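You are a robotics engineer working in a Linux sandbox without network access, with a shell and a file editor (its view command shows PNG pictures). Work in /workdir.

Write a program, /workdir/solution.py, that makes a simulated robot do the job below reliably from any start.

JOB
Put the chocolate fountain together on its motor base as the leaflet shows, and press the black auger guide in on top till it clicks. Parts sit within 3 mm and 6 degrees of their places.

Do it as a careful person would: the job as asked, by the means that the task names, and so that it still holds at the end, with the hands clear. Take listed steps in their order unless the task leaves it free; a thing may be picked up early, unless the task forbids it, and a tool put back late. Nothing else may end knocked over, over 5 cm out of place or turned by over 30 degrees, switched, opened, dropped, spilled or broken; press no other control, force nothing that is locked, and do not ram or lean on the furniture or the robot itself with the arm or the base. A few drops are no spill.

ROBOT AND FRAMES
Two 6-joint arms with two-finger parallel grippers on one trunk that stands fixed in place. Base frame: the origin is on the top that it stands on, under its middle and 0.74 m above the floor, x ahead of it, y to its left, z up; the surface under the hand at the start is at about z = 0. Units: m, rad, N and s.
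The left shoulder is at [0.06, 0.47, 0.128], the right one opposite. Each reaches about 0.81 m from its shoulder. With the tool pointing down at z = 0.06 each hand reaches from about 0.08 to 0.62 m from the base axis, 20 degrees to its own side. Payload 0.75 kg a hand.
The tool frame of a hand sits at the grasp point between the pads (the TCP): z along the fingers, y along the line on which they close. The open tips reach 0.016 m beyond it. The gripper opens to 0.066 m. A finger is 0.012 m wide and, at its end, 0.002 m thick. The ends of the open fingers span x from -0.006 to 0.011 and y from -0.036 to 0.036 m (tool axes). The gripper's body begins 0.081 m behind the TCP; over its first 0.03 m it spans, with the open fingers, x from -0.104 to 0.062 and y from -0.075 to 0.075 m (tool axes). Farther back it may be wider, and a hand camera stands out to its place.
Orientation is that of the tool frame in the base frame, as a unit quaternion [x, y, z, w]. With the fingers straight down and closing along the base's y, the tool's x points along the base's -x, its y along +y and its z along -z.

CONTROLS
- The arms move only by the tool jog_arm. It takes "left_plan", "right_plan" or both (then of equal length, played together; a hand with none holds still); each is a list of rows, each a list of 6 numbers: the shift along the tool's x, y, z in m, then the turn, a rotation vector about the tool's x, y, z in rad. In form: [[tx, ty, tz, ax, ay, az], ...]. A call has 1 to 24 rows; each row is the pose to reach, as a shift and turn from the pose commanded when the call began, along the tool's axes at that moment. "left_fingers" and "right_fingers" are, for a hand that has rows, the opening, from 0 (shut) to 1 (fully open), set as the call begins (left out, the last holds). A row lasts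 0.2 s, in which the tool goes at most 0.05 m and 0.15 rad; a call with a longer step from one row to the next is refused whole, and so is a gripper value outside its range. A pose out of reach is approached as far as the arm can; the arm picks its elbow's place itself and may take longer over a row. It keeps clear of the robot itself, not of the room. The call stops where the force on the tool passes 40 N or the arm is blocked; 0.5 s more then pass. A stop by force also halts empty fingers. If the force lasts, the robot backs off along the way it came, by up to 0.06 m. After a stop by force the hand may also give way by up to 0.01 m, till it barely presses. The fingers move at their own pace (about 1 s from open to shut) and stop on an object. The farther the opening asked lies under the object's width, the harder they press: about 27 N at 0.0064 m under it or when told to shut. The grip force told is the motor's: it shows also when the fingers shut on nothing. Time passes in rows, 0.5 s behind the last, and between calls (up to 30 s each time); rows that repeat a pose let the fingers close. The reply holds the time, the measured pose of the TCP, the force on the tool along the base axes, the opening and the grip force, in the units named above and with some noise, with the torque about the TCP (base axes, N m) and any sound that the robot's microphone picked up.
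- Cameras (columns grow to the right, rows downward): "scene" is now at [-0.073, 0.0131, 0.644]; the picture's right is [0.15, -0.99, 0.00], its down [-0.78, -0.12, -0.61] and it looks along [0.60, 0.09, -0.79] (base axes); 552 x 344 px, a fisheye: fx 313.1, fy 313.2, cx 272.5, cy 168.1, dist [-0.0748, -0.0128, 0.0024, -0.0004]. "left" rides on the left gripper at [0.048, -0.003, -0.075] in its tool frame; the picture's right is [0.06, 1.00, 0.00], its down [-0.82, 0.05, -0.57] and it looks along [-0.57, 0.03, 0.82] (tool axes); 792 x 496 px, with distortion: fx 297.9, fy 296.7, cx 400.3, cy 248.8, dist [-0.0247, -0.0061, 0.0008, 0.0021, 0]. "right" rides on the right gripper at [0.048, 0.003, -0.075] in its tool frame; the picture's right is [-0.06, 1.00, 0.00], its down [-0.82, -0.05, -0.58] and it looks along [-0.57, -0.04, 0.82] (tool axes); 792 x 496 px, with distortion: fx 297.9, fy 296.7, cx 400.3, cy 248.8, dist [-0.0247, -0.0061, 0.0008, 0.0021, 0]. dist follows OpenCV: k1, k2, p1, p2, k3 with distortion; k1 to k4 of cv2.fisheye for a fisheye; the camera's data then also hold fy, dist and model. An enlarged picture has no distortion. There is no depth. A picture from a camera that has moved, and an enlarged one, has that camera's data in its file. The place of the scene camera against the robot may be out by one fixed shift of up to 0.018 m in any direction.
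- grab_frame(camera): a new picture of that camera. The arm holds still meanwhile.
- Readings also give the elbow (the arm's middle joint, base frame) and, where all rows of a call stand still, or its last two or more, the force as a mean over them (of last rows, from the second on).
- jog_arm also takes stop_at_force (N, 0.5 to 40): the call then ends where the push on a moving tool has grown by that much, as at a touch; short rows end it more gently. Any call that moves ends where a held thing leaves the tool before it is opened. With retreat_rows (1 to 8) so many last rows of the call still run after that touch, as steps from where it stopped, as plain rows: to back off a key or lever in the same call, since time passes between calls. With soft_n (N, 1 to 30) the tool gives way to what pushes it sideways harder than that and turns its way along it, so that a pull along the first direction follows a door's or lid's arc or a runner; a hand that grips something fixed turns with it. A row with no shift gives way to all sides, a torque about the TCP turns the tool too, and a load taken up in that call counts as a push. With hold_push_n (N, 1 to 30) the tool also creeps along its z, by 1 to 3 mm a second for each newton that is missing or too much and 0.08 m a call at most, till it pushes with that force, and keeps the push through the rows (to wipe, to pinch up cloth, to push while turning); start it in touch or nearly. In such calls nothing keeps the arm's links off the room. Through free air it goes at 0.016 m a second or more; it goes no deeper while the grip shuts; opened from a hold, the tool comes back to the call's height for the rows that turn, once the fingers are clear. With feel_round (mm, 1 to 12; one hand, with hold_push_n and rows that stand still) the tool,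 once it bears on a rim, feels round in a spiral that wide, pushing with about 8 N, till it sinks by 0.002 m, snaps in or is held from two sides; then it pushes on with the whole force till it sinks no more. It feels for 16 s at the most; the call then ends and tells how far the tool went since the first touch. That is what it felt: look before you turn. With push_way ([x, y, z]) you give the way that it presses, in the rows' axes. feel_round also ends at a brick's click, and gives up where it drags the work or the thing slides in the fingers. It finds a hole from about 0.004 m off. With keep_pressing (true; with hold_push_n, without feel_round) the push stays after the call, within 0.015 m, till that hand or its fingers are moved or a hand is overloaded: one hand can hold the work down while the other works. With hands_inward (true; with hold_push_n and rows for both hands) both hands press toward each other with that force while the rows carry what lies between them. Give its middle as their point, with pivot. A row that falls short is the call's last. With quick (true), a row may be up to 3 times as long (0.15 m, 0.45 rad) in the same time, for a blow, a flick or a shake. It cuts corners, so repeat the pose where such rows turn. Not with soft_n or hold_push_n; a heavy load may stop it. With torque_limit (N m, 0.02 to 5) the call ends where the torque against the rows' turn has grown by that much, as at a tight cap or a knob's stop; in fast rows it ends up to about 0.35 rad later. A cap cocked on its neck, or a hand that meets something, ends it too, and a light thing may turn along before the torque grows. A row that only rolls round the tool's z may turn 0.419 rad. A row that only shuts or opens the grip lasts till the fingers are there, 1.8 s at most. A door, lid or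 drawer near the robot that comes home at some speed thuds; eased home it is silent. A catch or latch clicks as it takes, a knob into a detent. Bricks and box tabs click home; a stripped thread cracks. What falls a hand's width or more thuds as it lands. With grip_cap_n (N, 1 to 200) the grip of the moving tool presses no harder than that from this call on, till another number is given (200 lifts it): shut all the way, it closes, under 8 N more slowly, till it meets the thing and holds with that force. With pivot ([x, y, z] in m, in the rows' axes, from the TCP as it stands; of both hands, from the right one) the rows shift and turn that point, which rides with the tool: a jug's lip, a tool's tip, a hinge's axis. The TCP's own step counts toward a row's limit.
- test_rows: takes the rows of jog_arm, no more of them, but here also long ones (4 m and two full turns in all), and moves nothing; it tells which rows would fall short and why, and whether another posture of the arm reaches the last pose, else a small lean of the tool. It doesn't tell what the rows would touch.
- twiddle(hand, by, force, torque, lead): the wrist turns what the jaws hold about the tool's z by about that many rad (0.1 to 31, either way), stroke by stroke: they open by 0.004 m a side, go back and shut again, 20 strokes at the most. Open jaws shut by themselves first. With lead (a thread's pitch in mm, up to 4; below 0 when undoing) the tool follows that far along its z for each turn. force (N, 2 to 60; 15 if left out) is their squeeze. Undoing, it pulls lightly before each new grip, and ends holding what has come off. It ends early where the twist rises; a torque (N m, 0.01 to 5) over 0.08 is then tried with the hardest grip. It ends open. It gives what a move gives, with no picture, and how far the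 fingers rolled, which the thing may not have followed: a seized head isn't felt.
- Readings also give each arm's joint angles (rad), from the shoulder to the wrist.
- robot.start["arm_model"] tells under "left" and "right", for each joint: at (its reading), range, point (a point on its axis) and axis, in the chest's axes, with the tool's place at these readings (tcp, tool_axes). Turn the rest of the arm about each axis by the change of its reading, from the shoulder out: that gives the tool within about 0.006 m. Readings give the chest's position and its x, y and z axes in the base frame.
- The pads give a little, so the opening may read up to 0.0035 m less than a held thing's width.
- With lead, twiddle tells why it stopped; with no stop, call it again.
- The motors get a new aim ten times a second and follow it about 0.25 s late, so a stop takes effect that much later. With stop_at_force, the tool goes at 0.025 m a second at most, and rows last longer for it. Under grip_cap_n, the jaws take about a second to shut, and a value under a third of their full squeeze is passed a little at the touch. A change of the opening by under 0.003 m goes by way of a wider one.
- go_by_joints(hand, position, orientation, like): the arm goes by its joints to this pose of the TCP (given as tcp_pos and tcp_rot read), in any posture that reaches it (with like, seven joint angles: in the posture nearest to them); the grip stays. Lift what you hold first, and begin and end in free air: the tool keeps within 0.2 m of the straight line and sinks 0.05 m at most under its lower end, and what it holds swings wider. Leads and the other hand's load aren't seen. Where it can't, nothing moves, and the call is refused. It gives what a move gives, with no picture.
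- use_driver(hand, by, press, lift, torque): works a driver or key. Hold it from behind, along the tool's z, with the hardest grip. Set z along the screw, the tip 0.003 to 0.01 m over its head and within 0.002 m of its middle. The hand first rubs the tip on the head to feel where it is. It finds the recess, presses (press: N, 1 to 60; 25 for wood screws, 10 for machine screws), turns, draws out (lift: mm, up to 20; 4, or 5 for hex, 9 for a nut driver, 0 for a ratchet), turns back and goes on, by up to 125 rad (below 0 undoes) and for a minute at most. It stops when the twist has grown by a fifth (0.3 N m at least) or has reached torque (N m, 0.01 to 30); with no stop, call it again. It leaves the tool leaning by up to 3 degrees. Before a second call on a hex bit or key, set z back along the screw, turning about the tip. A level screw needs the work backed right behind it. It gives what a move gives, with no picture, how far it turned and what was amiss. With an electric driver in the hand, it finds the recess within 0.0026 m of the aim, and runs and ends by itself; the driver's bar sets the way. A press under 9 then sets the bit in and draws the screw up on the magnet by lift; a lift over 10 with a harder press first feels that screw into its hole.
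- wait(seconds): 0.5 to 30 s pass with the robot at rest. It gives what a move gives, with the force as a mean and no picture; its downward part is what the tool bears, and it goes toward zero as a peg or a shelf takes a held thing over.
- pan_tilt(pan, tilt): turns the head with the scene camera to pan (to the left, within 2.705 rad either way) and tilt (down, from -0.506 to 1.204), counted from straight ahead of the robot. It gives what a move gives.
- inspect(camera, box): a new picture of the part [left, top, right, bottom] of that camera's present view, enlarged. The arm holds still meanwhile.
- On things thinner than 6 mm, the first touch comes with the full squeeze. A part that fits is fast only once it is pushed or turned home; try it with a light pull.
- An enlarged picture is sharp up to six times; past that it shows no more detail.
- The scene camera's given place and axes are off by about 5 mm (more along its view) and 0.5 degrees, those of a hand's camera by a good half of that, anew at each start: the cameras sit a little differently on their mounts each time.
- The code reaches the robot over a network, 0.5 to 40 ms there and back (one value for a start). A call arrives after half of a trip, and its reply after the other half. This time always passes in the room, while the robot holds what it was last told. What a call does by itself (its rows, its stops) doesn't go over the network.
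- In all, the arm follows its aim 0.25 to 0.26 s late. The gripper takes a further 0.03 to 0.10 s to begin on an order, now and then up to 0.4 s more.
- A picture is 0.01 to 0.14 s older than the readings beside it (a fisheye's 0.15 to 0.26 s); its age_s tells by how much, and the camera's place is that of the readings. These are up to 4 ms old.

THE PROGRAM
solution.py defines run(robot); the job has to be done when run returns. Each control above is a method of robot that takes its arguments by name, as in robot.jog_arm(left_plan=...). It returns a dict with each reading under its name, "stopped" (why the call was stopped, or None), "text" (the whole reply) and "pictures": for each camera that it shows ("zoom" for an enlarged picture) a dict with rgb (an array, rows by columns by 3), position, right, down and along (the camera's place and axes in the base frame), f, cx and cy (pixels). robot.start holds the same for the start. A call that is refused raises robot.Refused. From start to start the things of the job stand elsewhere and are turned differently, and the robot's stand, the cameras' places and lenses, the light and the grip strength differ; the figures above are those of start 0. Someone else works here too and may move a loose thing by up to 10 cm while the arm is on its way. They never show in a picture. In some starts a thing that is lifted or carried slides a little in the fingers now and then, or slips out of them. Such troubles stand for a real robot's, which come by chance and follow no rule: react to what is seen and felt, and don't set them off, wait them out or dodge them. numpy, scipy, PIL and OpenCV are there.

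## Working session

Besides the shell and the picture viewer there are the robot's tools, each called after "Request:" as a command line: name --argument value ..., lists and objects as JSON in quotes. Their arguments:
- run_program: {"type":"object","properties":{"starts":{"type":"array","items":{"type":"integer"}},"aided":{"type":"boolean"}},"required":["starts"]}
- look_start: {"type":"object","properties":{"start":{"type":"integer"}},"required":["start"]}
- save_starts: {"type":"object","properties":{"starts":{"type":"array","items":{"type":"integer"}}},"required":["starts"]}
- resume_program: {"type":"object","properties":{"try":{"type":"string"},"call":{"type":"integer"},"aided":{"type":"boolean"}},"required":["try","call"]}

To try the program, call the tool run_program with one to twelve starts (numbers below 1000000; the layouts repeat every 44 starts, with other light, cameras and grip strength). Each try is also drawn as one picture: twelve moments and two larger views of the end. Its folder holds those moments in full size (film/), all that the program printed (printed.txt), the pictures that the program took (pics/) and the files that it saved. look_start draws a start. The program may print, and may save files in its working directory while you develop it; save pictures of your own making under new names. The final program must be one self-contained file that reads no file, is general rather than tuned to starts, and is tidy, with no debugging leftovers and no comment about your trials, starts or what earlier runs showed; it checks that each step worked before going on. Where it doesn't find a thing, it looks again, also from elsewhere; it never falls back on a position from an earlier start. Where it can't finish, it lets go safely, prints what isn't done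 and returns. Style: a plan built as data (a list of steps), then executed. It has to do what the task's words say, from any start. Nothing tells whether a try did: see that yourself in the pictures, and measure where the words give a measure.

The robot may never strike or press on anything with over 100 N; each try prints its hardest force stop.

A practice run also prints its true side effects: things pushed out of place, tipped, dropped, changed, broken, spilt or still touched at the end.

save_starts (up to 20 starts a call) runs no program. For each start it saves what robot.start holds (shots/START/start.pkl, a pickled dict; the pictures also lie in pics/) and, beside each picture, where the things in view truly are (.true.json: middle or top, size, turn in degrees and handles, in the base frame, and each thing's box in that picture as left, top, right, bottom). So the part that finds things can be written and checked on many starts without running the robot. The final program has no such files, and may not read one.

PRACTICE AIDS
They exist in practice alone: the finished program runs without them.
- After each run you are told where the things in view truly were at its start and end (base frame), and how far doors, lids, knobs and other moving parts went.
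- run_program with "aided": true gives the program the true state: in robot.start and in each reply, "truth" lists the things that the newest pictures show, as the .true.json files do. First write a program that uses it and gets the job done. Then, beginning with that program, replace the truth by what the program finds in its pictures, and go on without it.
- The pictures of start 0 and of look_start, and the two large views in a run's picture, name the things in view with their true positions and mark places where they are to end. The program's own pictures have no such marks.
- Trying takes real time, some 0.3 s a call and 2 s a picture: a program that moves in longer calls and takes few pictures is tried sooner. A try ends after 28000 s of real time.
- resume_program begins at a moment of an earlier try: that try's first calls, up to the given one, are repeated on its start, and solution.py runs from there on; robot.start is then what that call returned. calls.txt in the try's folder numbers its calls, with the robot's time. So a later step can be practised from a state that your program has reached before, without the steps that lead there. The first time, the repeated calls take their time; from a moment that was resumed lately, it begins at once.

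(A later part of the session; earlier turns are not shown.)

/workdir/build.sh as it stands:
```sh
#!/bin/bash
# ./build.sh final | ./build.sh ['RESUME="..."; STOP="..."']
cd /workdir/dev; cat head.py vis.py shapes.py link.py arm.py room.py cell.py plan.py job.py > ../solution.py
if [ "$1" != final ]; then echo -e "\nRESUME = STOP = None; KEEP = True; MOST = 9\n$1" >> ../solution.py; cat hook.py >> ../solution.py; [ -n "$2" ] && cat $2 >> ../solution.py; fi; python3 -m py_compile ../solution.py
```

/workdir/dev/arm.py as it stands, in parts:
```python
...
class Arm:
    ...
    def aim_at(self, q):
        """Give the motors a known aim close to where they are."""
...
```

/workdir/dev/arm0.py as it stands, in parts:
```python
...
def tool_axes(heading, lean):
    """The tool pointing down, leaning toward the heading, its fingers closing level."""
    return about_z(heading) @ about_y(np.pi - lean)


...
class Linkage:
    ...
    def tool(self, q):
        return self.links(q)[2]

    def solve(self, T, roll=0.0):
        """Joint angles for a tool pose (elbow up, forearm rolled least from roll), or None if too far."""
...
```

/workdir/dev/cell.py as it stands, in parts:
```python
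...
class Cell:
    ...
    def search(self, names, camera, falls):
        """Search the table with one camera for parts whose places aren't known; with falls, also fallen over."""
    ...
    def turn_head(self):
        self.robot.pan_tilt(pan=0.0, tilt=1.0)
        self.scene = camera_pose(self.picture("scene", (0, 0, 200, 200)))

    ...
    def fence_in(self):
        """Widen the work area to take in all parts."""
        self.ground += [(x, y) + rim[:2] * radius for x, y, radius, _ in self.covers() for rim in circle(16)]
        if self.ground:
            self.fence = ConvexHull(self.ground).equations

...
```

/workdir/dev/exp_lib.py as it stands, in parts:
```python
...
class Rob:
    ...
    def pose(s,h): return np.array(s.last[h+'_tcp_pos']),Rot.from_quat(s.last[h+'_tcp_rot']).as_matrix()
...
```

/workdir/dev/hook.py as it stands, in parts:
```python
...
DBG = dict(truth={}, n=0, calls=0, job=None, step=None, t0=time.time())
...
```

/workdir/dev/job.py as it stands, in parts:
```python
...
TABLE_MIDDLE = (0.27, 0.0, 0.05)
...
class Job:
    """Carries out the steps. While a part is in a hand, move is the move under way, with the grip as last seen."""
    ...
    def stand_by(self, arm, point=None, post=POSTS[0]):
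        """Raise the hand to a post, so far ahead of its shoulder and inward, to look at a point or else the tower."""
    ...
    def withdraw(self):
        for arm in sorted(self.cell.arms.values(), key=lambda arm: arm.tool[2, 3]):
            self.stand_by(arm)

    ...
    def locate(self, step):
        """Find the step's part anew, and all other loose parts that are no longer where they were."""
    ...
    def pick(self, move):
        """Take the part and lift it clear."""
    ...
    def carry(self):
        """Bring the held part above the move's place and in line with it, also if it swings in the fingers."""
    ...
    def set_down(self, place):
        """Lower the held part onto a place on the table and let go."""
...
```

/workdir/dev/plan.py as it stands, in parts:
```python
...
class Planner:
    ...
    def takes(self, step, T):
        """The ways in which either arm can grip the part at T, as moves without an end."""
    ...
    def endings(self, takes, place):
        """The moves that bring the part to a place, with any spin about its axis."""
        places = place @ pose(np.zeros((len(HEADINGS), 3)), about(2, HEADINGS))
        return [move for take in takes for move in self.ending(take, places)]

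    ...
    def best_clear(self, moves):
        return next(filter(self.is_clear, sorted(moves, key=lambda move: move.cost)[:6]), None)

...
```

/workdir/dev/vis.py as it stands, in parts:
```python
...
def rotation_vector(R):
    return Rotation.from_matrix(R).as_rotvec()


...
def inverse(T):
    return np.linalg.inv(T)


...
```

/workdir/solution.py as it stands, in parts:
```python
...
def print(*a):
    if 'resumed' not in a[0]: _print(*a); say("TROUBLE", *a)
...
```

View /workdir/start0/pics/000_scene.png

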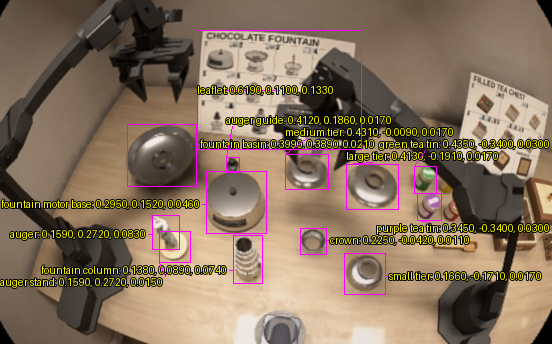

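```bash
cd /workdir/dev; cat drop.py; cat ../sum.py; cat > mover.py <<'E'

# debug: before a step, set its part down at a given spot (MOVES = {start: {part: (x, y)}})
_put_on2 = Job.put_on
def put_on(self, step, attempt):
    xy = MOVES.get(int(re.search(r'start(\d+)', os.getcwd())[1]), {}).pop(step.part, None) if step.part not in self.cell.tower else None
    if xy:
        DBG['step'], DBG['attempt'] = step, attempt
        cell, pl = self.cell, self.planner
        self.withdraw()
        T = cell.poses[step.part]; cell.poses[step.part] = place = pose([*xy, 0]); cell.fence_in(); cell.poses[step.part] = T
        moves = pl.endings(pl.takes(step, T), place)
        moves = [m for m in moves if m.arm.side == ('left' if xy[1] > 0 else 'right')] or moves
        self.pick(pl.best_clear(moves)); self.carry(); self.set_down(self.move.place); self.withdraw(); self.locate(step)
    return _put_on2(self, step, attempt)
Job.put_on = put_on
E
cd ..; ./build.sh 'MOST=2; STOP="crown"; RESUME={34:"052_start34/state_363"}; MOVES={34:{"small tier":(-0.008,-0.125)}}' mover.py
```

```text
# forced drops, to practise the recovery
_start = int(re.search(r'start(\d+)', os.getcwd())[1]); _drops = list(DROPS.get(_start, [])) if not RESUME else []
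_go = Arm.go
def go(self, path, speed=1.0):
    job, who = DBG['job'], sys._getframe(1).f_code.co_name
    if job.move and job.move.arm is self and _drops and _drops[0][0] == job.move.step.part:
        _, phase, x = _drops[0]
        if who == ('travel' if phase == 'carry' else 'pick'):
            rows = self.paced(path, speed); k = len(rows) if phase == 'tilt' else max(1, int(len(rows) * x)); _go(self, list(rows[:k]), speed)
            if phase == 'tilt':
                goals = [self.tool @ pose(PADS, about(1, a)) @ pose(-PADS) for a in np.linspace(0, x, 8)]; q = self.linkage.solve(np.array(goals))
                lo, hi = self.linkage.limits; ok = np.cumprod(((q > lo) & (q < hi)).all(1)).astype(bool); _go(self, list(q[ok]), 0.5)
            say('MOVED DROP', _drops.pop(0), fm(apply(self.tool, PADS), d=0), 'tilt %.0f' % np.degrees(tilt_of(self.tool @ job.move.grip)))
            self.jog(np.zeros((3, 6)), min(1, (self.gap + 0.025) / OPEN_GAP)); self.jog(np.zeros((2, 6)), 0.0); self.least_gap = np.inf
            raise Trouble('dropped')
    return _go(self, path, speed) if who == 'gauge' else _named[who](self, path, speed) if who in _named else _go(self, path, speed)
_named = {}
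for _n in ('travel', 'pick', 'bring', 'land', 'approach', 'rise', 'put_back'):
    exec(f"def {_n}_(s, p, v): return _go(s, p, v)\n_named['{_n}'] = {_n}_")
Arm.go = go
_find = Cell.find
def find(self, name, camera, view, starts):
    _find(self, name, camera, view, starts)
    if name in ('crown', 'auger guide', 'column') and len(starts) == 1:
        keep = dict(self.poses); rivals = [f for f in _cands(self, view, name, starts) if name not in keep or np.linalg.norm(f.pose[:2, 3] - keep[name][:2, 3]) > 0.05]
        if rivals: say('RIVAL', name, '%.2f' % rivals[0].score); self.confirm(name, camera, upright(rivals[0].pose), 0.008); self.poses = keep
Cell.find = find
#!/usr/bin/env python3
import sys,glob,re
pre=sys.argv[1] if len(sys.argv)>1 else sorted(glob.glob('/workdir/runs/*'))[-1].split('/')[-1][:3]
dirs=[d for d in sorted(glob.glob('/workdir/runs/*')) if d.split('/')[-1][:3]>=pre and (len(sys.argv)<3 or d.split('/')[-1][:3]<=sys.argv[2])]
for d in dirs:
    try: L=open(d+'/dbg.txt').read().split('\n')
    except OSError: continue
    out=[]; notes=[]; cur=None
    for l in L:
        if '=====' in l:
            m=re.match(r'c(\d+) ===== (.*) state',l); cur=dict(n=m[2].split()[-1][:5] if 'tier' not in m[2] else m[2][:5],c=int(m[1]),p=0,f=0,seat='',side='',low=1); out.append(cur)
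        elif cur:
            if ' move ' in l: cur['side']+='L' if ' left ' in l else 'R'
            if re.search(r'press \([47],',l): cur['p']+=1; cur['f']+='feel' in l
            m=re.search(r'(sight|check_grip|look_before_grip|see_on_tower) .* score ([\d.]+)',l)
            if m: cur['low']=min(cur['low'],float(m[2]))
            m=re.search(r'see_on_tower .*SEAT \[(\S+) (\S+) (\S+) (\S+) (\S+)\]',l)
            if m: v=[float(x) for x in m.groups()]; cur['seat']='%.1f/%.1f/%.0f'%((v[0]**2+v[1]**2)**.5,v[2],(v[3]**2+v[4]**2)**.5)
        if any(w in l for w in ('TROUBLE','Traceback','TEXT','END','MOVED')) or ('STOPPED' in l and 'sank and bears' not in l): notes.append(l[:260])
    print(d.split('/')[-1],' | '.join(f"{c['n']} {c['side']} p{c['p']}{'f%d'%c['f'] if c['f'] else ''} {c['low']:.2f} {c['seat']}" for c in out))
    for n in notes: print('     ',n)
```

Request:
resume_program --try "052_start34" --call 363 --aided true

```text
start 34: the program ran to its end; ended at 548 s after 87 calls; force stops 0; side effects: none; picture: runs/053_start34/film.png
truly, at the start (base frame, m): fountain motor base middle [0.294, 0.102, 0.046], turned -87.0 degrees; fountain basin middle [0.392, 0.319, 0.021], turned -93.0 degrees; auger middle [0.104, 0.297, 0.083], turned -56.0 degrees; fountain column middle [0.244, -0.051, 0.074], turned -5.0 degrees; large tier middle [0.338, -0.241, 0.017], turned -76.0 degrees; medium tier middle [0.437, -0.063, 0.017], turned -102.0 degrees; small tier middle [0.087, -0.148, 0.017], turned -170.0 degrees; crown middle [0.14, 0.134, 0.011], turned 137.0 degrees; auger guide middle [0.176, -0.052, 0.017], turned 119.0 degrees; purple tea tin middle [0.345, -0.39, 0.03], turned -65.0 degrees; leaflet middle [0.619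, 0.06, 0.133], turned -90.0 degrees; green tea tin middle [0.435, -0.39, 0.03], turned -92.0 degrees; auger stand middle [0.104, 0.297, 0.015], turned -56.0 degrees; red tea tin middle [0.345, -0.475, 0.03], turned -74.0 degrees; yellow tea tin middle [0.435, -0.475, 0.03], turned -101.0 degrees; tea scoop middle [0.245, -0.48, 0.009], turned -90.0 degrees
truly, at the end (base frame, m): fountain motor base middle [0.294, 0.102, 0.046], turned -87.0 degrees; fountain basin middle [0.294, 0.103, 0.083], turned -122.0 degrees; auger middle [0.294, 0.102, 0.145], turned -33.0 degrees; fountain column middle [0.295, 0.103, 0.14], turned 6.0 degrees; large tier middle [0.295, 0.103, 0.124], turned 31.0 degrees; medium tier middle [0.295, 0.103, 0.15], turned -44.0 degrees; small tier middle [0.295, 0.102, 0.176], turned -170.0 degrees; crown middle [0.14, 0.134, 0.011], turned 137.0 degrees; auger guide middle [0.176, -0.052, 0.017], turned 119.0 degrees; purple tea tin middle [0.345, -0.39, 0.03], turned -65.0 degrees; green tea tin middle [0.435, -0.39, 0.03], turned -92.0 degrees; red tea tin middle [0.345, -0.475, 0.03], turned -74.0 degrees; yellow tea tin middle [0.435, -0.475, 0.03], turned -101.0 degrees; tea scoop middle [0.245, -0.48, 0.009], turned -90.0 degrees; auger stand middle [0.104, 0.297, 0.015], turned -56.0 degrees; blue tea tin middle [0.345, -0.56, 0.03], turned -83.0 degrees
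```

```bash
cd /workdir; cut -c1-210 runs/053_start34/dbg.txt | sed -n 1,140p
```

```text
c363 move small tier 1.13 right [1.50 -0.12 2.16 0.00 0.96 -0.00] [1.88 0.01 2.02 -0.15 1.06 1.23] [0 0 60] lean 8
c364   right travel miss [2.7 2.6 4.1 15.8 -9.1] F [0.1 0.9 3.0] gap [66.0]
c365   aim_at gauge moved [-0.1 0.7 -1.3] F [0.1 0.9 3.0] [0.8 0.4 2.4] dt 0.7
c367   gauge 3 [2.5 8.7 7.6 3.8 3.8 2.7] q [1.51 -0.09 2.16 0.06 0.90 0.00] lead [1.4 -12.3 -7.3 -1.4 -1.3 -0.5]
c369 #123 look_before_grip small tier score 0.81 n320 moved [2.4 1.3 1.4 -6.1 -21.9]
c370   right bring miss [-0.2 0.3 -0.3 2.1 0.4] F [0.8 0.7 4.1] gap [66.0]
c372 #124 look_before_grip small tier score 0.72 n379 moved [-0.3 0.1 0.2 0.8 1.3]
c373   right approach miss [0.1 -0.6 -0.2 -7.3 2.7] F [0.3 0.3 3.9] gap [66.0]
c375 #125 look_before_grip small tier score 0.70 n377 moved [-0.2 0.1 0.1 0.3 0.8]
c376   fingers right 0.000 gap [45.8]
c377   right pick miss [-1.0 1.8 -0.0 7.1 3.2] F [1.0 0.9 -5.0] gap [45.8]
c379 #126 check_grip small tier score 0.75 n343 moved [0.3 0.4 1.0 5.1 -7.0]
c379   pads at [-0.1 0.2 26.5] up 1.000
c380   right travel miss [-1.7 1.1 2.1 3.0 2.1] F [3.5 -5.3 -2.0] gap [45.8]
c381   aim_at gauge moved [-0.9 1.9 1.2] F [3.5 -5.3 -2.0] [1.8 -5.9 -2.2] dt 0.7
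c383   gauge 3 [4.3 11.1 4.0 1.0 1.0 1.2] q [1.87 0.02 2.00 -0.11 1.02 1.23] lead [-0.6 -15.0 -7.7 -6.7 2.2 -1.6]
c385 #127 check_grip small tier score 0.79 n340 moved [-0.7 -0.3 -0.2 -2.7 -1.3]
c385   pads at [0.3 0.8 26.6] up 1.000
c386   right bring miss [-2.0 -0.1 -0.8 -1.5 6.0] F [-1.0 -0.5 2.8] gap [45.8]
c387   right land miss [2.3 -0.2 -0.1 -3.2 -7.0] F [-1.1 0.8 2.2] gap [45.8]
c388   right land miss [-0.4 -0.5 0.3 2.9 3.2] F [-1.4 0.9 3.0] gap [45.8]
c390   aim_at press moved [0.6 -0.2 0.0] F [-0.5 -0.3 3.4] [-0.2 0.8 0.3] dt 0.7
c390   press (3, 2.6)  F [-0.2 0.8 0.3] gap [45.8] z 38.5
c391   fingers right 0.066 gap [65.8]
c392   right rise miss [-1.1 1.3 -0.3 -0.5 3.9] F [-0.3 0.9 -4.3] gap [65.8]
c393   right travel miss [-0.2 0.3 -0.8 6.3 8.8] F [0.6 1.5 -3.9] gap [65.8]
c394 #128 follow_tower Stack score 0.73 n598 moved [0.2 0.7 -0.2 4.6 -1.5]
c395 #129 confirm auger guide score 0.74 n155 moved [0.0 -0.0 1.0 -0.0 0.4] at [183 -45 18] tilt 0
c395 #130 confirm auger guide score 0.51 n147 moved [-5.0 0.9 -1.7 0.1 0.5] at [177 -44 15] tilt 180
c396 #131 confirm auger stand score 0.90 n141 moved [-0.4 -0.3 -1.7 -0.5 0.2] at [110 304 4] tilt 0
c397 #132 confirm crown score 0.85 n413 moved [0.0 -0.0 -0.3 0.0 1.5] at [147 141 10] tilt 0
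c397 #133 confirm crown score 0.42 n380 moved [0.7 0.4 -1.5 -0.1 0.1] at [148 142 9] tilt 180
c398 #134 confirm small tier score 0.91 n406 moved [1.9 -3.2 0.0 1.2 4.4] at [-5 -128 17] tilt 0
c398 #135 confirm small tier score 0.37 n277 moved [4.5 -6.2 0.0 -0.7 -0.4] at [-2 -131 17] tilt 180
c398 ===== small tier state_398 real 727s cpu 5s {'left': '[-1 6 -2 38 -17 11]', 'right': '[6 -6 17 -33 39 10]'}
c399 #136 follow_tower Stack score 0.73 n598 moved [0.2 0.1 -0.2 4.3 -2.1]
c401 #137 train_on_tower Stack score 0.54 n688 moved [-3.3 -3.0 -4.6 -3.0 20.6]
c402 #138 train_on_tower Stack score 0.61 n522 moved [0.8 3.5 -0.3 1.1 -5.8]
c402 move small tier 0.46 left [-1.65 0.76 0.85 -0.08 1.26 0.30] [-0.95 0.09 1.29 -0.06 1.48 0.21] [0 0 60] lean 16
c403   left travel miss [6.2 -3.3 19.9 -31.7 4.2] F [1.7 14.4 -0.6] gap [66.0]
c404   aim_at gauge moved [0.3 -0.8 -0.4] F [1.7 14.4 -0.6] [2.0 13.0 -1.0] dt 0.7
c406   gauge 3 [5.6 12.2 6.8 1.9 1.0 5.9] q [-1.66 0.80 0.84 -0.11 1.27 0.28] lead [0.3 -26.0 -5.4 -0.4 -3.6 -1.0]
c407   creep [0.1 0.1 -0.3] [-0.3 -0.4 1.7]
c408 #139 look_before_grip small tier score 0.79 n302 moved [-3.9 -5.1 6.1 -12.4 13.5]
c409   left bring miss [-0.7 -0.5 2.1 -6.9 3.9] F [-1.3 -15.3 -0.8] gap [66.0]
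c411 #140 look_before_grip small tier score 0.77 n389 moved [0.2 -0.1 -0.1 0.2 0.7]
c412   left approach miss [0.1 -1.3 -2.0 2.1 -1.8] F [0.2 -2.7 2.8] gap [66.0]
c414 #141 look_before_grip small tier score 0.77 n379 moved [-0.3 0.1 0.1 0.5 -0.6]
c415   fingers left 0.000 gap [45.8]
c416   left pick miss [0.9 -0.4 3.3 -5.6 1.4] F [-0.2 -1.9 -4.3] gap [45.8]
c418 #142 check_grip small tier score 0.72 n349 moved [0.5 0.3 0.5 1.1 -4.0]
c418   pads at [-0.6 1.0 28.5] up 1.000
c419   left travel miss [0.3 -0.4 -9.4 5.3 10.5] F [4.8 -7.2 4.3] gap [45.8]
c420   aim_at gauge moved [-0.4 1.3 -1.4] F [4.8 -7.2 4.3] [4.3 -7.1 3.9] dt 0.7
c422   gauge 3 [3.5 9.8 7.8 1.0 1.7 3.3] q [-0.94 0.06 1.29 -0.10 1.50 0.18] lead [-0.2 -18.6 -10.0 -3.5 -4.0 0.9]
c424 #143 check_grip small tier score 0.72 n343 moved [1.2 0.1 0.0 -0.5 -0.6]
c424   pads at [-1.8 0.9 28.4] up 1.000
c428 #145 sight small tier score 0.75 n713 moved [-0.9 -0.6 1.9 -7.3 1.4] sd [0.7 0.6 0.5] SEAT [3.4 5.0 95.4 -7.7 -7.6] ERR [0.2 0.1 -0.2] tilt 1 A [-0.6 0.2 1.8] [-0.1 -0.4 0.6] [-1.1 -1.5 2.4]
c429   left bring miss [-0.4 0.5 -1.4 5.2 2.0] F [1.2 -1.4 2.4] gap [45.8]
c430   left bring miss [0.8 -0.1 1.6 -3.5 -3.4] F [4.2 -6.7 2.9] gap [45.8]
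c431   left land miss [-2.3 -0.5 -1.2 6.0 5.1] F [6.3 -6.3 2.0] gap [45.8]
c432   left land miss [1.7 0.1 -1.2 -7.2 -4.7] F [5.5 -6.4 2.6] gap [45.8]
c433   left land miss [1.0 1.2 0.3 4.9 -0.5] F [5.2 -6.9 2.4] gap [45.8]
c434   left land miss [0.0 -0.6 -0.2 -1.2 2.2] F [3.9 -4.7 -0.1] gap [45.8]
c438 #147 sight small tier score 0.70 n842 moved [-0.2 -0.0 -0.3 -3.1 -1.5] sd [0.4 0.4 0.4] SEAT [-0.4 0.7 41.9 -1.8 -3.5] ERR [-0.4 -0.3 -0.7] tilt 0 A [-1.0 -0.0 1.9] [-0.1 0.7 -0.1] [0.2 -0.2 0.2]
c440   aim_at press moved [0.3 -0.1 0.1] F [2.9 -3.6 10.0] [2.6 -3.5 4.0] dt 0.7
c440   press (7, 3.6)  F [2.6 -3.5 4.0] gap [45.8] z 198.0
c444 #149 sight small tier score 0.70 n631 moved [0.0 0.7 0.2 22.0 13.7] sd [0.4 0.4 0.3] SEAT [-0.1 -0.7 0.3 -2.2 -5.1] ERR [-0.2 0.3 -0.3] tilt 1 A [-0.9 0.2 2.1] [0.1 -0.0 0.5] [0.4 0.3 0.3]
c445   fingers left 0.066 gap [65.8]
c446   left rise miss [0.3 -2.0 1.0 -7.4 -4.3] F [-4.0 5.3 -5.7] gap [65.8]
c447   left travel miss [1.3 1.1 -1.9 -4.1 13.9] F [5.3 -1.5 3.2] gap [65.8]
c450 #150 see_on_tower small tier score 0.71 n515 moved [-0.1 0.0 -0.2 2.6 7.6] SEAT [-0.2 -0.7 0.1 0.4 2.5] ERR [-0.2 0.3 -0.5] tilt 0 A [-1.3 -0.1 2.5] [0.0 -0.1 0.6]
c450 #150 see_on_tower small tier score 0.81 n517 moved [0.0 -0.0 -0.0 -1.9 -0.2] sd [0.5 0.5 0.4] SEAT [-0.2 -0.7 0.1 -1.5 2.3] ERR [-0.2 0.3 -0.5] tilt 0 A 
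c450 ===== crown state_450 real 847s cpu 13s {'left': '[-2 13 -5 45 -8 17]', 'right': '[5 -6 11 -30 39 -1]'}
c450 END real 847s
```

```bash
cd /workdir; ./build.sh 'MOST=2; STOP="crown"; RESUME={34:"052_start34/state_363"}; MOVES={34:{"small tier":(-0.002,-0.114)}}' mover.py
```

```text
(no output)
```

Request:
resume_program --try "052_start34" --call 363 --aided true

```text
start 34: the program ran to its end; ended at 584 s after 122 calls; force stops 0; side effects: none; picture: runs/054_start34/film.png
truly, at the start (base frame, m): fountain motor base middle [0.294, 0.102, 0.046], turned -87.0 degrees; fountain basin middle [0.392, 0.319, 0.021], turned -93.0 degrees; auger middle [0.104, 0.297, 0.083], turned -56.0 degrees; fountain column middle [0.244, -0.051, 0.074], turned -5.0 degrees; large tier middle [0.338, -0.241, 0.017], turned -76.0 degrees; medium tier middle [0.437, -0.063, 0.017], turned -102.0 degrees; small tier middle [0.087, -0.148, 0.017], turned -170.0 degrees; crown middle [0.14, 0.134, 0.011], turned 137.0 degrees; auger guide middle [0.176, -0.052, 0.017], turned 119.0 degrees; purple tea tin middle [0.345, -0.39, 0.03], turned -65.0 degrees; leaflet middle [0.619, 0.06, 0.133], turned -90.0 degrees; green tea tin middle [0.435, -0.39, 0.03], turned -92.0 degrees; auger stand middle [0.104, 0.297, 0.015], turned -56.0 degrees; red tea tin middle [0.345, -0.475, 0.03], turned -74.0 degrees; yellow tea tin middle [0.435, -0.475, 0.03], turned -101.0 degrees; tea scoop middle [0.245, -0.48, 0.009], turned -90.0 degrees
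truly, at the end (base frame, m): fountain motor base middle [0.294, 0.102, 0.046], turned -87.0 degrees; fountain basin middle [0.294, 0.103, 0.083], turned -122.0 degrees; fountain column middle [0.295, 0.103, 0.14], turned 6.0 degrees; large tier middle [0.295, 0.103, 0.124], turned 31.0 degrees; medium tier middle [0.295, 0.103, 0.15], turned -44.0 degrees; small tier middle [-0.006, -0.128, 0.017], turned -80.0 degrees; crown middle [0.14, 0.134, 0.011], turned 137.0 degrees; auger guide middle [0.176, -0.052, 0.017], turned 119.0 degrees; purple tea tin middle [0.345, -0.39, 0.03], turned -65.0 degrees; green tea tin middle [0.435, -0.39, 0.03], turned -92.0 degrees; red tea tin middle [0.345, -0.475, 0.03], turned -74.0 degrees; yellow tea tin middle [0.435, -0.475, 0.03], turned -101.0 degrees; tea scoop middle [0.245, -0.48, 0.009], turned -90.0 degrees; blue tea tin middle [0.345, -0.56, 0.03], turned -83.0 degrees; black tea tin middle [0.435, -0.56, 0.03], turned -110.0 degrees; auger stand middle [0.104, 0.297, 0.015], turned -56.0 degrees
Trouble: the fingers don't get round the small tier.
Trouble: the left arm didn't get there: it fell short.
Trouble: the fingers don't get round the small tier.
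```

```bash
cd /workdir; d=$(ls -d runs/* | tail -1); echo $d; cut -c1-190 $d/dbg.txt | sed -n '/===== small/,$p' | head -90
```

```text
runs/054_start34
c402 ===== small tier state_402 real 85s cpu 5s {'left': '[-1 6 -2 38 -17 11]', 'right': '[9 5 -19 -31 44 14]'}
c403 #138 follow_tower Stack score 0.71 n601 moved [0.3 0.2 -0.3 4.7 -2.9]
c405 #139 train_on_tower Stack score 0.53 n694 moved [6.6 -6.2 4.4 -1.2 0.6]
c406 #140 train_on_tower Stack score 0.60 n525 moved [0.8 3.9 -1.0 0.1 -5.3]
c406 move small tier 0.29 left [-1.66 0.72 0.93 0.00 1.21 -0.00] [-0.95 0.09 1.30 -0.05 1.48 0.19] [0 0 60] lean 16
c407   left travel miss [4.4 -1.6 18.4 -30.5 2.1] F [0.8 7.8 0.9] gap [66.0]
c408   aim_at gauge moved [0.1 -0.9 0.1] F [0.8 7.8 0.9] [2.2 6.6 -0.5] dt 0.7
c410   gauge 3 [6.2 13.0 2.5 4.0 1.0 3.5] q [-1.67 0.76 0.92 -0.03 1.22 -0.02] lead [-12.4 -27.0 -5.5 -1.1 -2.9 0.3]
c411   creep [0.1 0.0 -0.2] [0.0 -0.3 1.6]
c412 #141 look_before_grip small tier score 0.76 n308 moved [-3.7 -5.4 6.0 -14.9 14.1]
c413   left bring miss [0.3 1.1 -2.5 4.5 -6.6] F [-0.4 -15.1 -0.7] gap [66.0]
c415 #142 look_before_grip small tier score 0.77 n398 moved [-0.2 0.0 -0.2 -0.1 -0.0]
c416   left approach miss [-1.4 1.2 -19.1 9.3 -3.3] F [0.7 -10.3 1.9] gap [66.0]
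c418 #143 look_before_grip small tier score 0.75 n400 moved [0.1 0.1 0.5 -0.2 0.3]
c419   left land miss [-1.6 0.1 -14.1 8.1 -8.8] F [0.4 -1.9 2.7] gap [66.0]
c421 #144 look_before_grip small tier score 0.76 n396 moved [-0.3 0.0 -0.4 1.1 0.1]
c422   left land miss [-3.7 -1.2 -13.1 2.3 -0.4] F [1.3 9.4 0.8] gap [66.0]
c424 #145 look_before_grip small tier score 0.74 n389 moved [0.0 0.0 0.3 -0.4 0.2]
c425   left land miss [-3.7 -0.8 -12.7 2.8 -0.9] F [1.3 1.0 2.8] gap [66.0]
c427 #146 look_before_grip small tier score 0.73 n389 moved [0.1 -0.0 0.0 -0.0 -0.0]
c427 TROUBLE Trouble: the fingers don't get round the small tier.
c427 ===== again state_427 real 125s cpu 9s {'left': '[-2 14 -1 49 -11 18]', 'right': '[10 3 -11 -31 48 8]'}
c429   left rise miss [3.6 -3.1 3.7 -28.5 -0.5] F [0.4 -0.4 -3.7] gap [66.0]
c430   left travel miss [-19.5 -6.0 3.8 21.6 -55.3] F [5.9 -0.6 2.7] gap [66.0]
c431 #147 follow_tower Stack score 0.70 n601 moved [-0.0 -0.0 -0.3 4.4 -2.6]
c432 #148 confirm crown score 0.84 n413 moved [0.0 0.0 -0.2 -0.0 1.5] at [147 141 10] tilt 0
c432 #149 confirm crown score 0.42 n382 moved [0.7 0.5 -1.5 -0.0 0.2] at [148 142 9] tilt 180
c433 #150 confirm auger stand score 0.90 n141 moved [0.0 -0.0 -1.7 -0.5 0.2] at [110 304 4] tilt 0
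c434 #151 confirm auger guide score 0.75 n155 moved [0.0 -0.0 1.1 0.1 0.3] at [182 -45 18] tilt 0
c434 #152 confirm auger guide score 0.51 n147 moved [-5.0 0.9 -1.8 0.0 0.5] at [177 -44 15] tilt 180
c435 #153 confirm small tier score 0.91 n407 moved [0.7 1.8 0.2 1.1 3.9] at [2 -122 17] tilt 0
c435 #154 confirm small tier score 0.36 n277 moved [3.4 -1.0 -0.3 -0.4 -0.5] at [5 -125 16] tilt 180
c436 #155 follow_tower Stack score 0.70 n601 moved [0.0 -0.0 -0.3 4.5 -2.8]
c438 #156 train_on_tower Stack score 0.54 n697 moved [-0.8 -5.0 2.1 -2.2 6.3]
c439 #157 train_on_tower Stack score 0.60 n522 moved [0.7 3.5 -0.7 1.9 -5.9]
c439 move small tier 0.29 left [-1.67 0.73 0.92 0.00 1.22 0.00] [-0.96 0.09 1.30 -0.05 1.48 0.17] [0 0 60] lean 16
c441   left travel miss [6.9 -1.6 -60.1 72.3 2.8] F [0.0 5.1 0.7] gap [66.0]
c442 STOPPED refused go_by_joints it found no way there; nothing moved
c443   aim_at gauge moved [-0.0 0.0 -0.1] F [0.0 5.1 0.7] [1.2 5.4 0.2] dt 0.8
c447   gauge 6 [3.2 1.0 30.0 6.2 30.0 4.6] q [-1.67 0.76 0.36 -0.03 1.64 0.01] lead [-42.6 -50.0 50.0 33.9 -50.0 -18.0]
c449 #158 look_before_grip small tier score 0.87 n259 moved [1.4 -2.3 0.2 0.8 0.4]
c451   aim_at play moved [-19.9 -2.6 -7.9] F [-0.5 6.5 -1.3] [-1.1 -10.9 1.9] dt 0.9
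c451 TROUBLE Trouble: the left arm didn't get there: it fell short.
c451 ===== again state_451 real 170s cpu 14s {'left': '[-2 14 -1 48 -12 18]', 'right': '[10 2 -8 -31 46 7]'}
c452   creep [0.3 -0.0 0.9] [0.0 -0.0 0.1]
c453   left travel miss [15.3 2.4 3.8 -7.8 -24.9] F [4.5 -2.0 1.7] gap [66.0]
c454 #159 follow_tower Stack score 0.71 n601 moved [-0.0 0.0 -0.3 4.7 -2.6]
c455 #160 confirm crown score 0.84 n413 moved [0.0 0.0 -0.3 0.0 1.4] at [147 141 10] tilt 0
c455 #161 confirm crown score 0.41 n382 moved [0.7 0.6 -1.7 -0.2 0.4] at [148 142 9] tilt 180
c456 #162 confirm auger stand score 0.90 n141 moved [-0.0 -0.0 -1.7 -0.5 0.3] at [110 304 4] tilt 0
c457 #163 confirm auger guide score 0.74 n155 moved [0.0 0.0 1.1 0.0 0.4] at [182 -45 18] tilt 0
c457 #164 confirm auger guide score 0.51 n147 moved [-5.0 1.0 -1.7 0.1 0.5] at [177 -44 15] tilt 180
c458 #165 confirm small tier score 0.91 n409 moved [-1.0 2.1 -0.1 0.8 4.4] at [2 -122 17] tilt 0
c458 #166 confirm small tier score 0.38 n278 moved [1.7 -0.8 -0.3 -0.6 -0.6] at [5 -125 16] tilt 180
c459 #167 follow_tower Stack score 0.71 n601 moved [0.0 -0.0 -0.3 4.7 -2.6]
c461 #168 train_on_tower Stack score 0.53 n694 moved [-0.8 -4.6 1.6 -3.5 5.6]
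c462 #169 train_on_tower Stack score 0.61 n520 moved [0.7 3.5 -0.6 2.5 -5.4]
c462 move small tier 0.29 left [-1.67 0.73 0.92 0.00 1.22 -0.00] [-0.96 0.09 1.29 -0.05 1.48 0.18] [0 0 60] lean 16
c463   left travel miss [-5.4 20.2 -18.3 91.2 1.5] F [0.5 13.7 -1.6] gap [66.0]
c464   aim_at gauge moved [0.1 -0.1 0.1] F [0.5 13.7 -1.6] [1.0 8.2 -0.4] dt 0.7
c468   gauge 5 [4.3 11.9 10.0 3.3 2.9 4.4] q [-1.65 0.72 0.87 -0.04 1.16 -0.01] lead [-1.8 -25.6 -9.8 -1.4 -4.3 -1.4]
c470 #170 look_before_grip small tier score 0.82 n281 moved [0.1 -1.5 -0.2 -1.3 0.7]
c471   left bring miss [1.0 1.7 -2.6 10.5 -6.6] F [0.2 -1.0 3.1] gap [66.0]
c473 #171 look_before_grip small tier score 0.76 n402 moved [-0.9 -0.1 -0.1 1.1 0.3]
c474   left approach miss [-2.4 2.1 -18.4 10.8 1.2] F [0.5 -0.2 3.2] gap [66.0]
c476 #172 look_before_grip small tier score 0.77 n403 moved [-0.3 -0.2 0.2 0.1 -0.3]
c477   left land miss [-3.4 1.3 -15.6 8.5 -0.4] F [0.3 -3.7 3.2] gap [66.0]
c479 #173 look_before_grip small tier score 0.74 n397 moved [0.1 0.1 -0.3 0.2 0.1]
c480   left land miss [-3.5 1.2 -15.4 7.6 -0.2] F [1.1 -3.7 3.0] gap [66.0]
c482 #174 look_before_grip small tier score 0.75 n399 moved [-0.0 -0.0 0.0 0.2 0.4]
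c483   left land miss [-3.9 1.0 -15.2 7.4 0.7] F [1.1 -2.1 3.6] gap [66.0]
c485 #175 look_before_grip small tier score 0.75 n397 moved [0.2 0.2 0.2 0.0 0.2]
c485 TROUBLE Trouble: the fingers don't get round the small tier.
c485 ===== again state_485 real 228s cpu 20s {'left': '[-2 14 -0 49 -11 18]', 'right': '[10 2 -7 -31 46 6]'}
c485 END real 228s
```

```bash
cd /workdir; sed -n '414,424p;439,443p' runs/054_start34/calls.txt | cut -c1-400; cat > dev/x_why.py <<'E'

def run(robot):
    r = robot.start
    print(r['text'][:1500])
    for rows in ([[0,0,0.01,0,0,0]], [[0,0,0.02,0,0,0]], [[0,0,-0.02,0,0,0]], [[0.02,0,0,0,0,0]], [[-0.02,0,0,0,0,0]], [[0,0.02,0,0,0,0]], [[0,-0.02,0,0,0,0]], [[0,0,0.0,0,0,0]]):
        t = robot.test_rows(left_plan=rows)
        print(rows, t['text'][:600], [k for k in t if not k.startswith(('left','right'))])
    p = robot.grab_frame(camera='scene')
E
cp dev/x_why.py solution.py
```

```text
414 507.2 s wait
415 507.2 s inspect
416 508.1 s jog_arm
417 509.1 s wait
418 509.1 s inspect
419 510.7 s jog_arm
420 511.7 s wait
421 511.7 s inspect
422 512.9 s jog_arm
423 513.9 s wait
424 513.9 s inspect
439 529.2 s inspect
440 534.8 s jog_arm
441 535.7 s jog_arm
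442 536.5 s jog_arm
443 538.2 s jog_arm
```

Request:
resume_program --try "054_start34" --call 416

```text
start 34: the program ran to its end; ended at 508 s after 9 calls; force stops 0; side effects: none; picture: runs/055_start34/film.png
truly, at the start (base frame, m): fountain motor base middle [0.294, 0.102, 0.046], turned -87.0 degrees; fountain basin middle [0.392, 0.319, 0.021], turned -93.0 degrees; auger middle [0.104, 0.297, 0.083], turned -56.0 degrees; fountain column middle [0.244, -0.051, 0.074], turned -5.0 degrees; large tier middle [0.338, -0.241, 0.017], turned -76.0 degrees; medium tier middle [0.437, -0.063, 0.017], turned -102.0 degrees; small tier middle [0.087, -0.148, 0.017], turned -170.0 degrees; crown middle [0.14, 0.134, 0.011], turned 137.0 degrees; auger guide middle [0.176, -0.052, 0.017], turned 119.0 degrees; purple tea tin middle [0.345, -0.39, 0.03], turned -65.0 degrees; leaflet middle [0.619, 0.06, 0.133], turned -90.0 degrees; green tea tin middle [0.435, -0.39, 0.03], turned -92.0 degrees; auger stand middle [0.104, 0.297, 0.015], turned -56.0 degrees; red tea tin middle [0.345, -0.475, 0.03], turned -74.0 degrees; yellow tea tin middle [0.435, -0.475, 0.03], turned -101.0 degrees; tea scoop middle [0.245, -0.48, 0.009], turned -90.0 degrees
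truly, at the end (base frame, m): fountain motor base middle [0.294, 0.102, 0.046], turned -87.0 degrees; fountain basin middle [0.294, 0.103, 0.083], turned -122.0 degrees; fountain column middle [0.295, 0.103, 0.14], turned 6.0 degrees; large tier middle [0.295, 0.103, 0.124], turned 31.0 degrees; medium tier middle [0.295, 0.103, 0.15], turned -44.0 degrees; small tier middle [-0.006, -0.127, 0.017], turned -81.0 degrees; crown middle [0.14, 0.134, 0.011], turned 137.0 degrees; auger guide middle [0.176, -0.052, 0.017], turned 119.0 degrees; purple tea tin middle [0.345, -0.39, 0.03], turned -65.0 degrees; green tea tin middle [0.435, -0.39, 0.03], turned -92.0 degrees; red tea tin middle [0.345, -0.475, 0.03], turned -74.0 degrees; yellow tea tin middle [0.435, -0.475, 0.03], turned -101.0 degrees; tea scoop middle [0.245, -0.48, 0.009], turned -90.0 degrees; blue tea tin middle [0.345, -0.56, 0.03], turned -83.0 degrees; black tea tin middle [0.435, -0.56, 0.03], turned -110.0 degrees; auger stand middle [0.104, 0.297, 0.015], turned -56.0 degrees
time: 508.3
left_tcp_pos: [-0.0038, -0.1267, 0.066]
left_tcp_rot: [0.717, 0.681, -0.125, 0.079]
left_ft_force: [0.6, -9.2, 1.7]
left_torque: [-0.03, 0.08, 0.04]
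left_finger_gap: 0.066
left_gripper_force: 0.0
left_joint angles: [1.662, 0.744, 0.0, 1.0, 0.052, 1.105, 0.021]
left_elbow: [0.0381, 0.2242, 0.3089]
left hand out of reach, approached as far as the arm can: row 1 (row 1: the arm would meet the robot's body; short by 0.013 m and 0.017 rad)
right_tcp_pos: [0.3105, -0.3326, 0.3059]
right_tcp_rot: [0.664, -0.644, -0.253, -0.282]
right_ft_force: [1.0, 0.0, -1.2]
right_torque: [-0.09, 0.03, -0.09]
right_finger_gap: 0.0655
right_gripper_force: 0.2
right_joint angles: [-0.01, -0.375, 0.0, 1.881, 0.777, 1.597, -1.576]
right_elbow: [0.0061, -0.4691, 0.4289]
left joints allow a turn about the tool's z of: [2.269, -2.793]
the left forearm leant on something, up to 6 N
chest position: [0.0, -0.0001, 0.1281]
chest axes: [[1.0, 0.0, 0.0], [0.0, 1.0, 0.0], [0.0, 0.0, 1.0]]
head pan, tilt: [0.0, 1.0]
[[0, 0, 0.01, 0, 0, 0]] left hand would fall short: row 1 (row 1: the arm would meet the robot's body; short by 0.008 m and 0.0 rad; no clear posture reaches the last pose from here; it does with the tool turned by [0.017, 0.244, -0.087] rad about the base axes) ['stopped', 'text', 'pictures']
[[0, 0, 0.02, 0, 0, 0]] left hand would fall short: row 1 (row 1: the arm would meet the robot's body; short by 0.018 m and 0.0 rad; no clear posture reaches the last pose from here; it does with the tool turned by [0.017, 0.244, -0.087] rad about the base axes) ['stopped', 'text', 'pictures']
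[[0, 0, -0.02, 0, 0, 0]] every row is in reach ['stopped', 'text', 'every row is in reach', 'pictures']
[[0.02, 0, 0, 0, 0, 0]] every row is in reach ['stopped', 'text', 'every row is in reach', 'pictures']
[[-0.02, 0, 0, 0, 0, 0]] every row is in reach ['stopped', 'text', 'every row is in reach', 'pictures']
[[0, 0.02, 0, 0, 0, 0]] every row is in reach ['stopped', 'text', 'every row is in reach', 'pictures']
[[0, -0.02, 0, 0, 0, 0]] left hand would fall short: row 1 (row 1: the arm would meet the robot's body; short by 0.02 m and 0.0 rad; no clear posture reaches the last pose from here; it does with the tool turned by [0.017, 0.244, -0.087] rad about the base axes) ['stopped', 'text', 'pictures']
[[0, 0, 0.0, 0, 0, 0]] every row is in reach ['stopped', 'text', 'every row is in reach', 'pictures']
```

```bash
cd /workdir; ls runs/055_start34/film runs/055_start34/pics; python3 -c "
from PIL import Image
im=Image.open('runs/055_start34/film.png'); print(im.size)"
```

```text
runs/055_start34/film:
00_439s.png
01_439s.png
02_463s.png
03_463s.png
04_463s.png
05_490s.png
06_490s.png
07_508s.png
08_508s.png
09_508s.png
10_508s.png
11_508s.png

runs/055_start34/pics:
471_scene.json
471_scene.png
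(1280, 1000)
```

View /workdir/runs/055_start34/film.png

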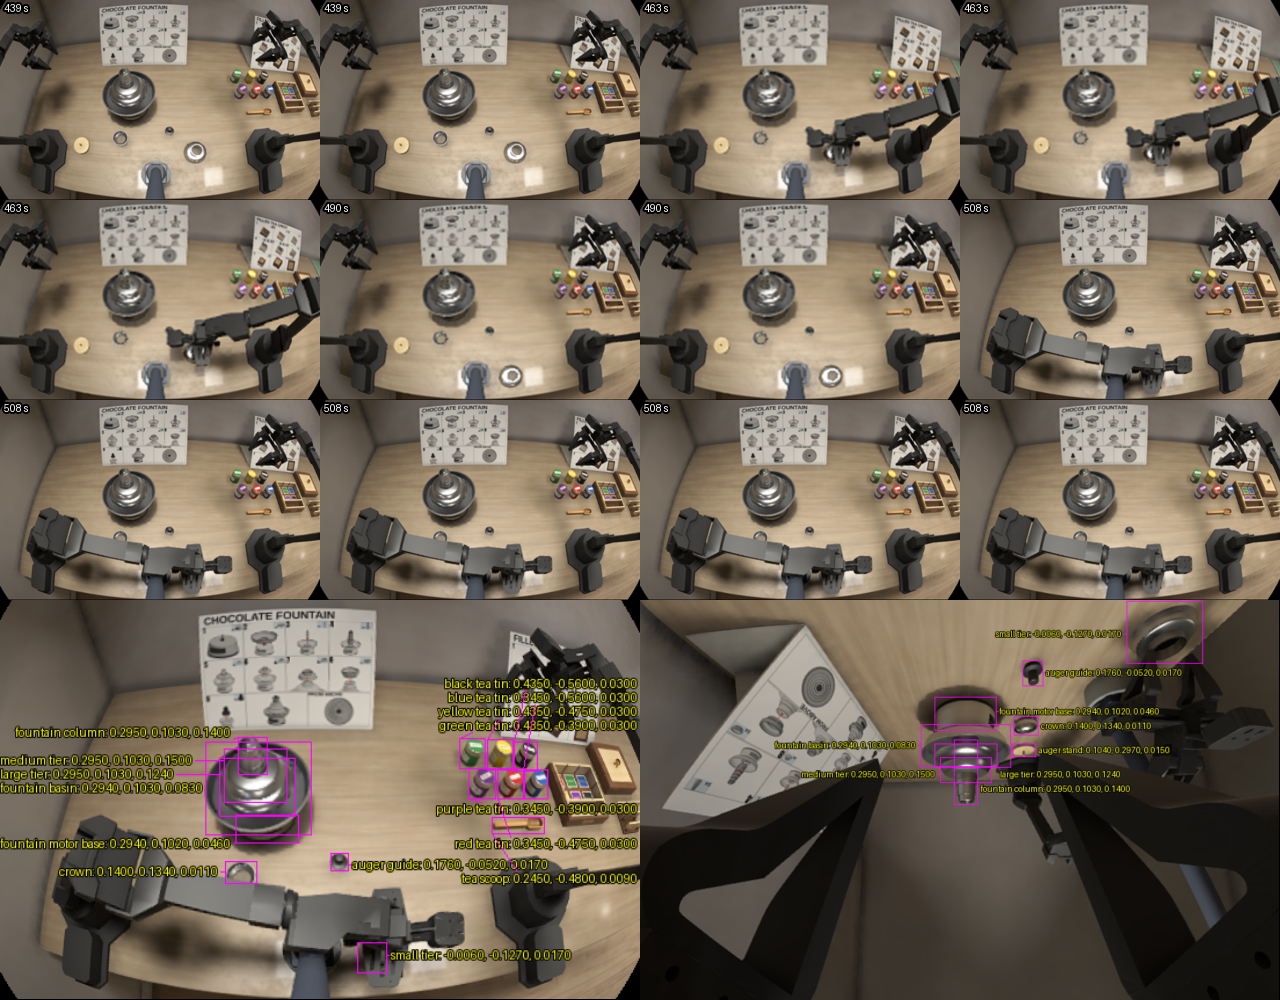

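```bash
cd /workdir; cat > dev/x_post.py <<'E'

def run(robot):
    job = Job(robot); cell = job.cell
    for arm in cell.arms.values():
        arm.aim_at(arm.q - (0, 0.015, 0.01, 0, 0, 0)); job.stand_by(arm, TABLE_MIDDLE)
    cell.turn_head(); out = []; rng = np.random.default_rng(1)
    def test(arm, path):
        rows = inverse(arm.nominal.tool(arm.aim)) @ arm.nominal.tool(np.array(path))
        return robot.test_rows(**{arm.side + '_plan': np.c_[rows[:, :3, 3], rotation_vector(rows[:, :3, :3])].tolist()})['text']
    for arm in cell.arms.values():
        s = -1 if arm.side == 'left' else 1; L = arm.nominal; n = 0
        while n < 110:
            reach, z = rng.uniform(0.36, 0.66), rng.choice([0.03, 0.06, 0.12, 0.2])
            R = tool_axes(s * 0.9 + rng.choice([0, 1]) * rng.uniform(-1.5, 1.5), rng.uniform(-0.3, 0.8))
            q = L.solve(pose(np.r_[L.shoulder[:2] + reach * np.array([np.cos(s * 0.9), np.sin(s * 0.9)]), z], R))
            if not ((q > L.limits[0]) & (q < L.limits[1])).all(): continue
            n += 1; lo, hi = 1.1, 2.1; txt = ''
            for _ in range(2):
                ws = np.linspace(lo, hi, 16); sweep = np.tile(q, (16, 1)); sweep[:, 0] = s * ws
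                txt = test(arm, list(np.linspace(arm.aim, sweep[0], 9)[1:8]) + list(sweep))
                m = re.search(r'\(row (\d+): ([^;]*);', txt)
                if not m or int(m[1]) < 9: break
                k = int(m[1]) - 8; lo, hi = ws[k - 1], ws[k]
            out.append(dict(side=arm.side, q=q, lo=lo, hi=hi, txt=txt))
    pickle.dump(dict(out=out, start={k: v for k, v in robot.start.items()}, scene=cell.scene), open('post.pkl', 'wb'))
E
./build.sh '' x_post.py
```

```text
(no output)
```

Request:
run_program --starts '[34]' --aided true

```text
start 34: the program ran to its end; ended at 14 s after 424 calls; force stops 0; side effects: none; picture: runs/056_start34/film.png
truly, at the start (base frame, m): fountain motor base middle [0.294, 0.102, 0.046], turned -87.0 degrees; fountain basin middle [0.392, 0.319, 0.021], turned -93.0 degrees; auger middle [0.104, 0.297, 0.083], turned -56.0 degrees; fountain column middle [0.244, -0.051, 0.074], turned -5.0 degrees; large tier middle [0.338, -0.241, 0.017], turned -76.0 degrees; medium tier middle [0.437, -0.063, 0.017], turned -102.0 degrees; small tier middle [0.087, -0.148, 0.017], turned -170.0 degrees; crown middle [0.14, 0.134, 0.011], turned 137.0 degrees; auger guide middle [0.176, -0.052, 0.017], turned 119.0 degrees; purple tea tin middle [0.345, -0.39, 0.03], turned -65.0 degrees; leaflet middle [0.619, 0.06, 0.133], turned -90.0 degrees; green tea tin middle [0.435, -0.39, 0.03], turned -92.0 degrees; auger stand middle [0.104, 0.297, 0.015], turned -56.0 degrees; red tea tin middle [0.345, -0.475, 0.03], turned -74.0 degrees; yellow tea tin middle [0.435, -0.475, 0.03], turned -101.0 degrees; tea scoop middle [0.245, -0.48, 0.009], turned -90.0 degrees
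truly, at the end (base frame, m): fountain motor base middle [0.294, 0.102, 0.046], turned -87.0 degrees; fountain basin middle [0.392, 0.319, 0.021], turned -93.0 degrees; auger middle [0.104, 0.297, 0.083], turned -56.0 degrees; fountain column middle [0.244, -0.051, 0.074], turned -5.0 degrees; large tier middle [0.338, -0.241, 0.017], turned -76.0 degrees; medium tier middle [0.437, -0.063, 0.017], turned -102.0 degrees; small tier middle [0.087, -0.148, 0.017], turned -170.0 degrees; crown middle [0.14, 0.134, 0.011], turned 137.0 degrees; auger guide middle [0.176, -0.052, 0.017], turned 119.0 degrees; purple tea tin middle [0.345, -0.39, 0.03], turned -65.0 degrees; red tea tin middle [0.345, -0.475, 0.03], turned -74.0 degrees; green tea tin middle [0.435, -0.39, 0.03], turned -92.0 degrees; tea scoop middle [0.245, -0.48, 0.009], turned -90.0 degrees; yellow tea tin middle [0.435, -0.475, 0.03], turned -101.0 degrees; blue tea tin middle [0.345, -0.56, 0.03], turned -83.0 degrees; black tea tin middle [0.435, -0.56, 0.03], turned -110.0 degrees
```

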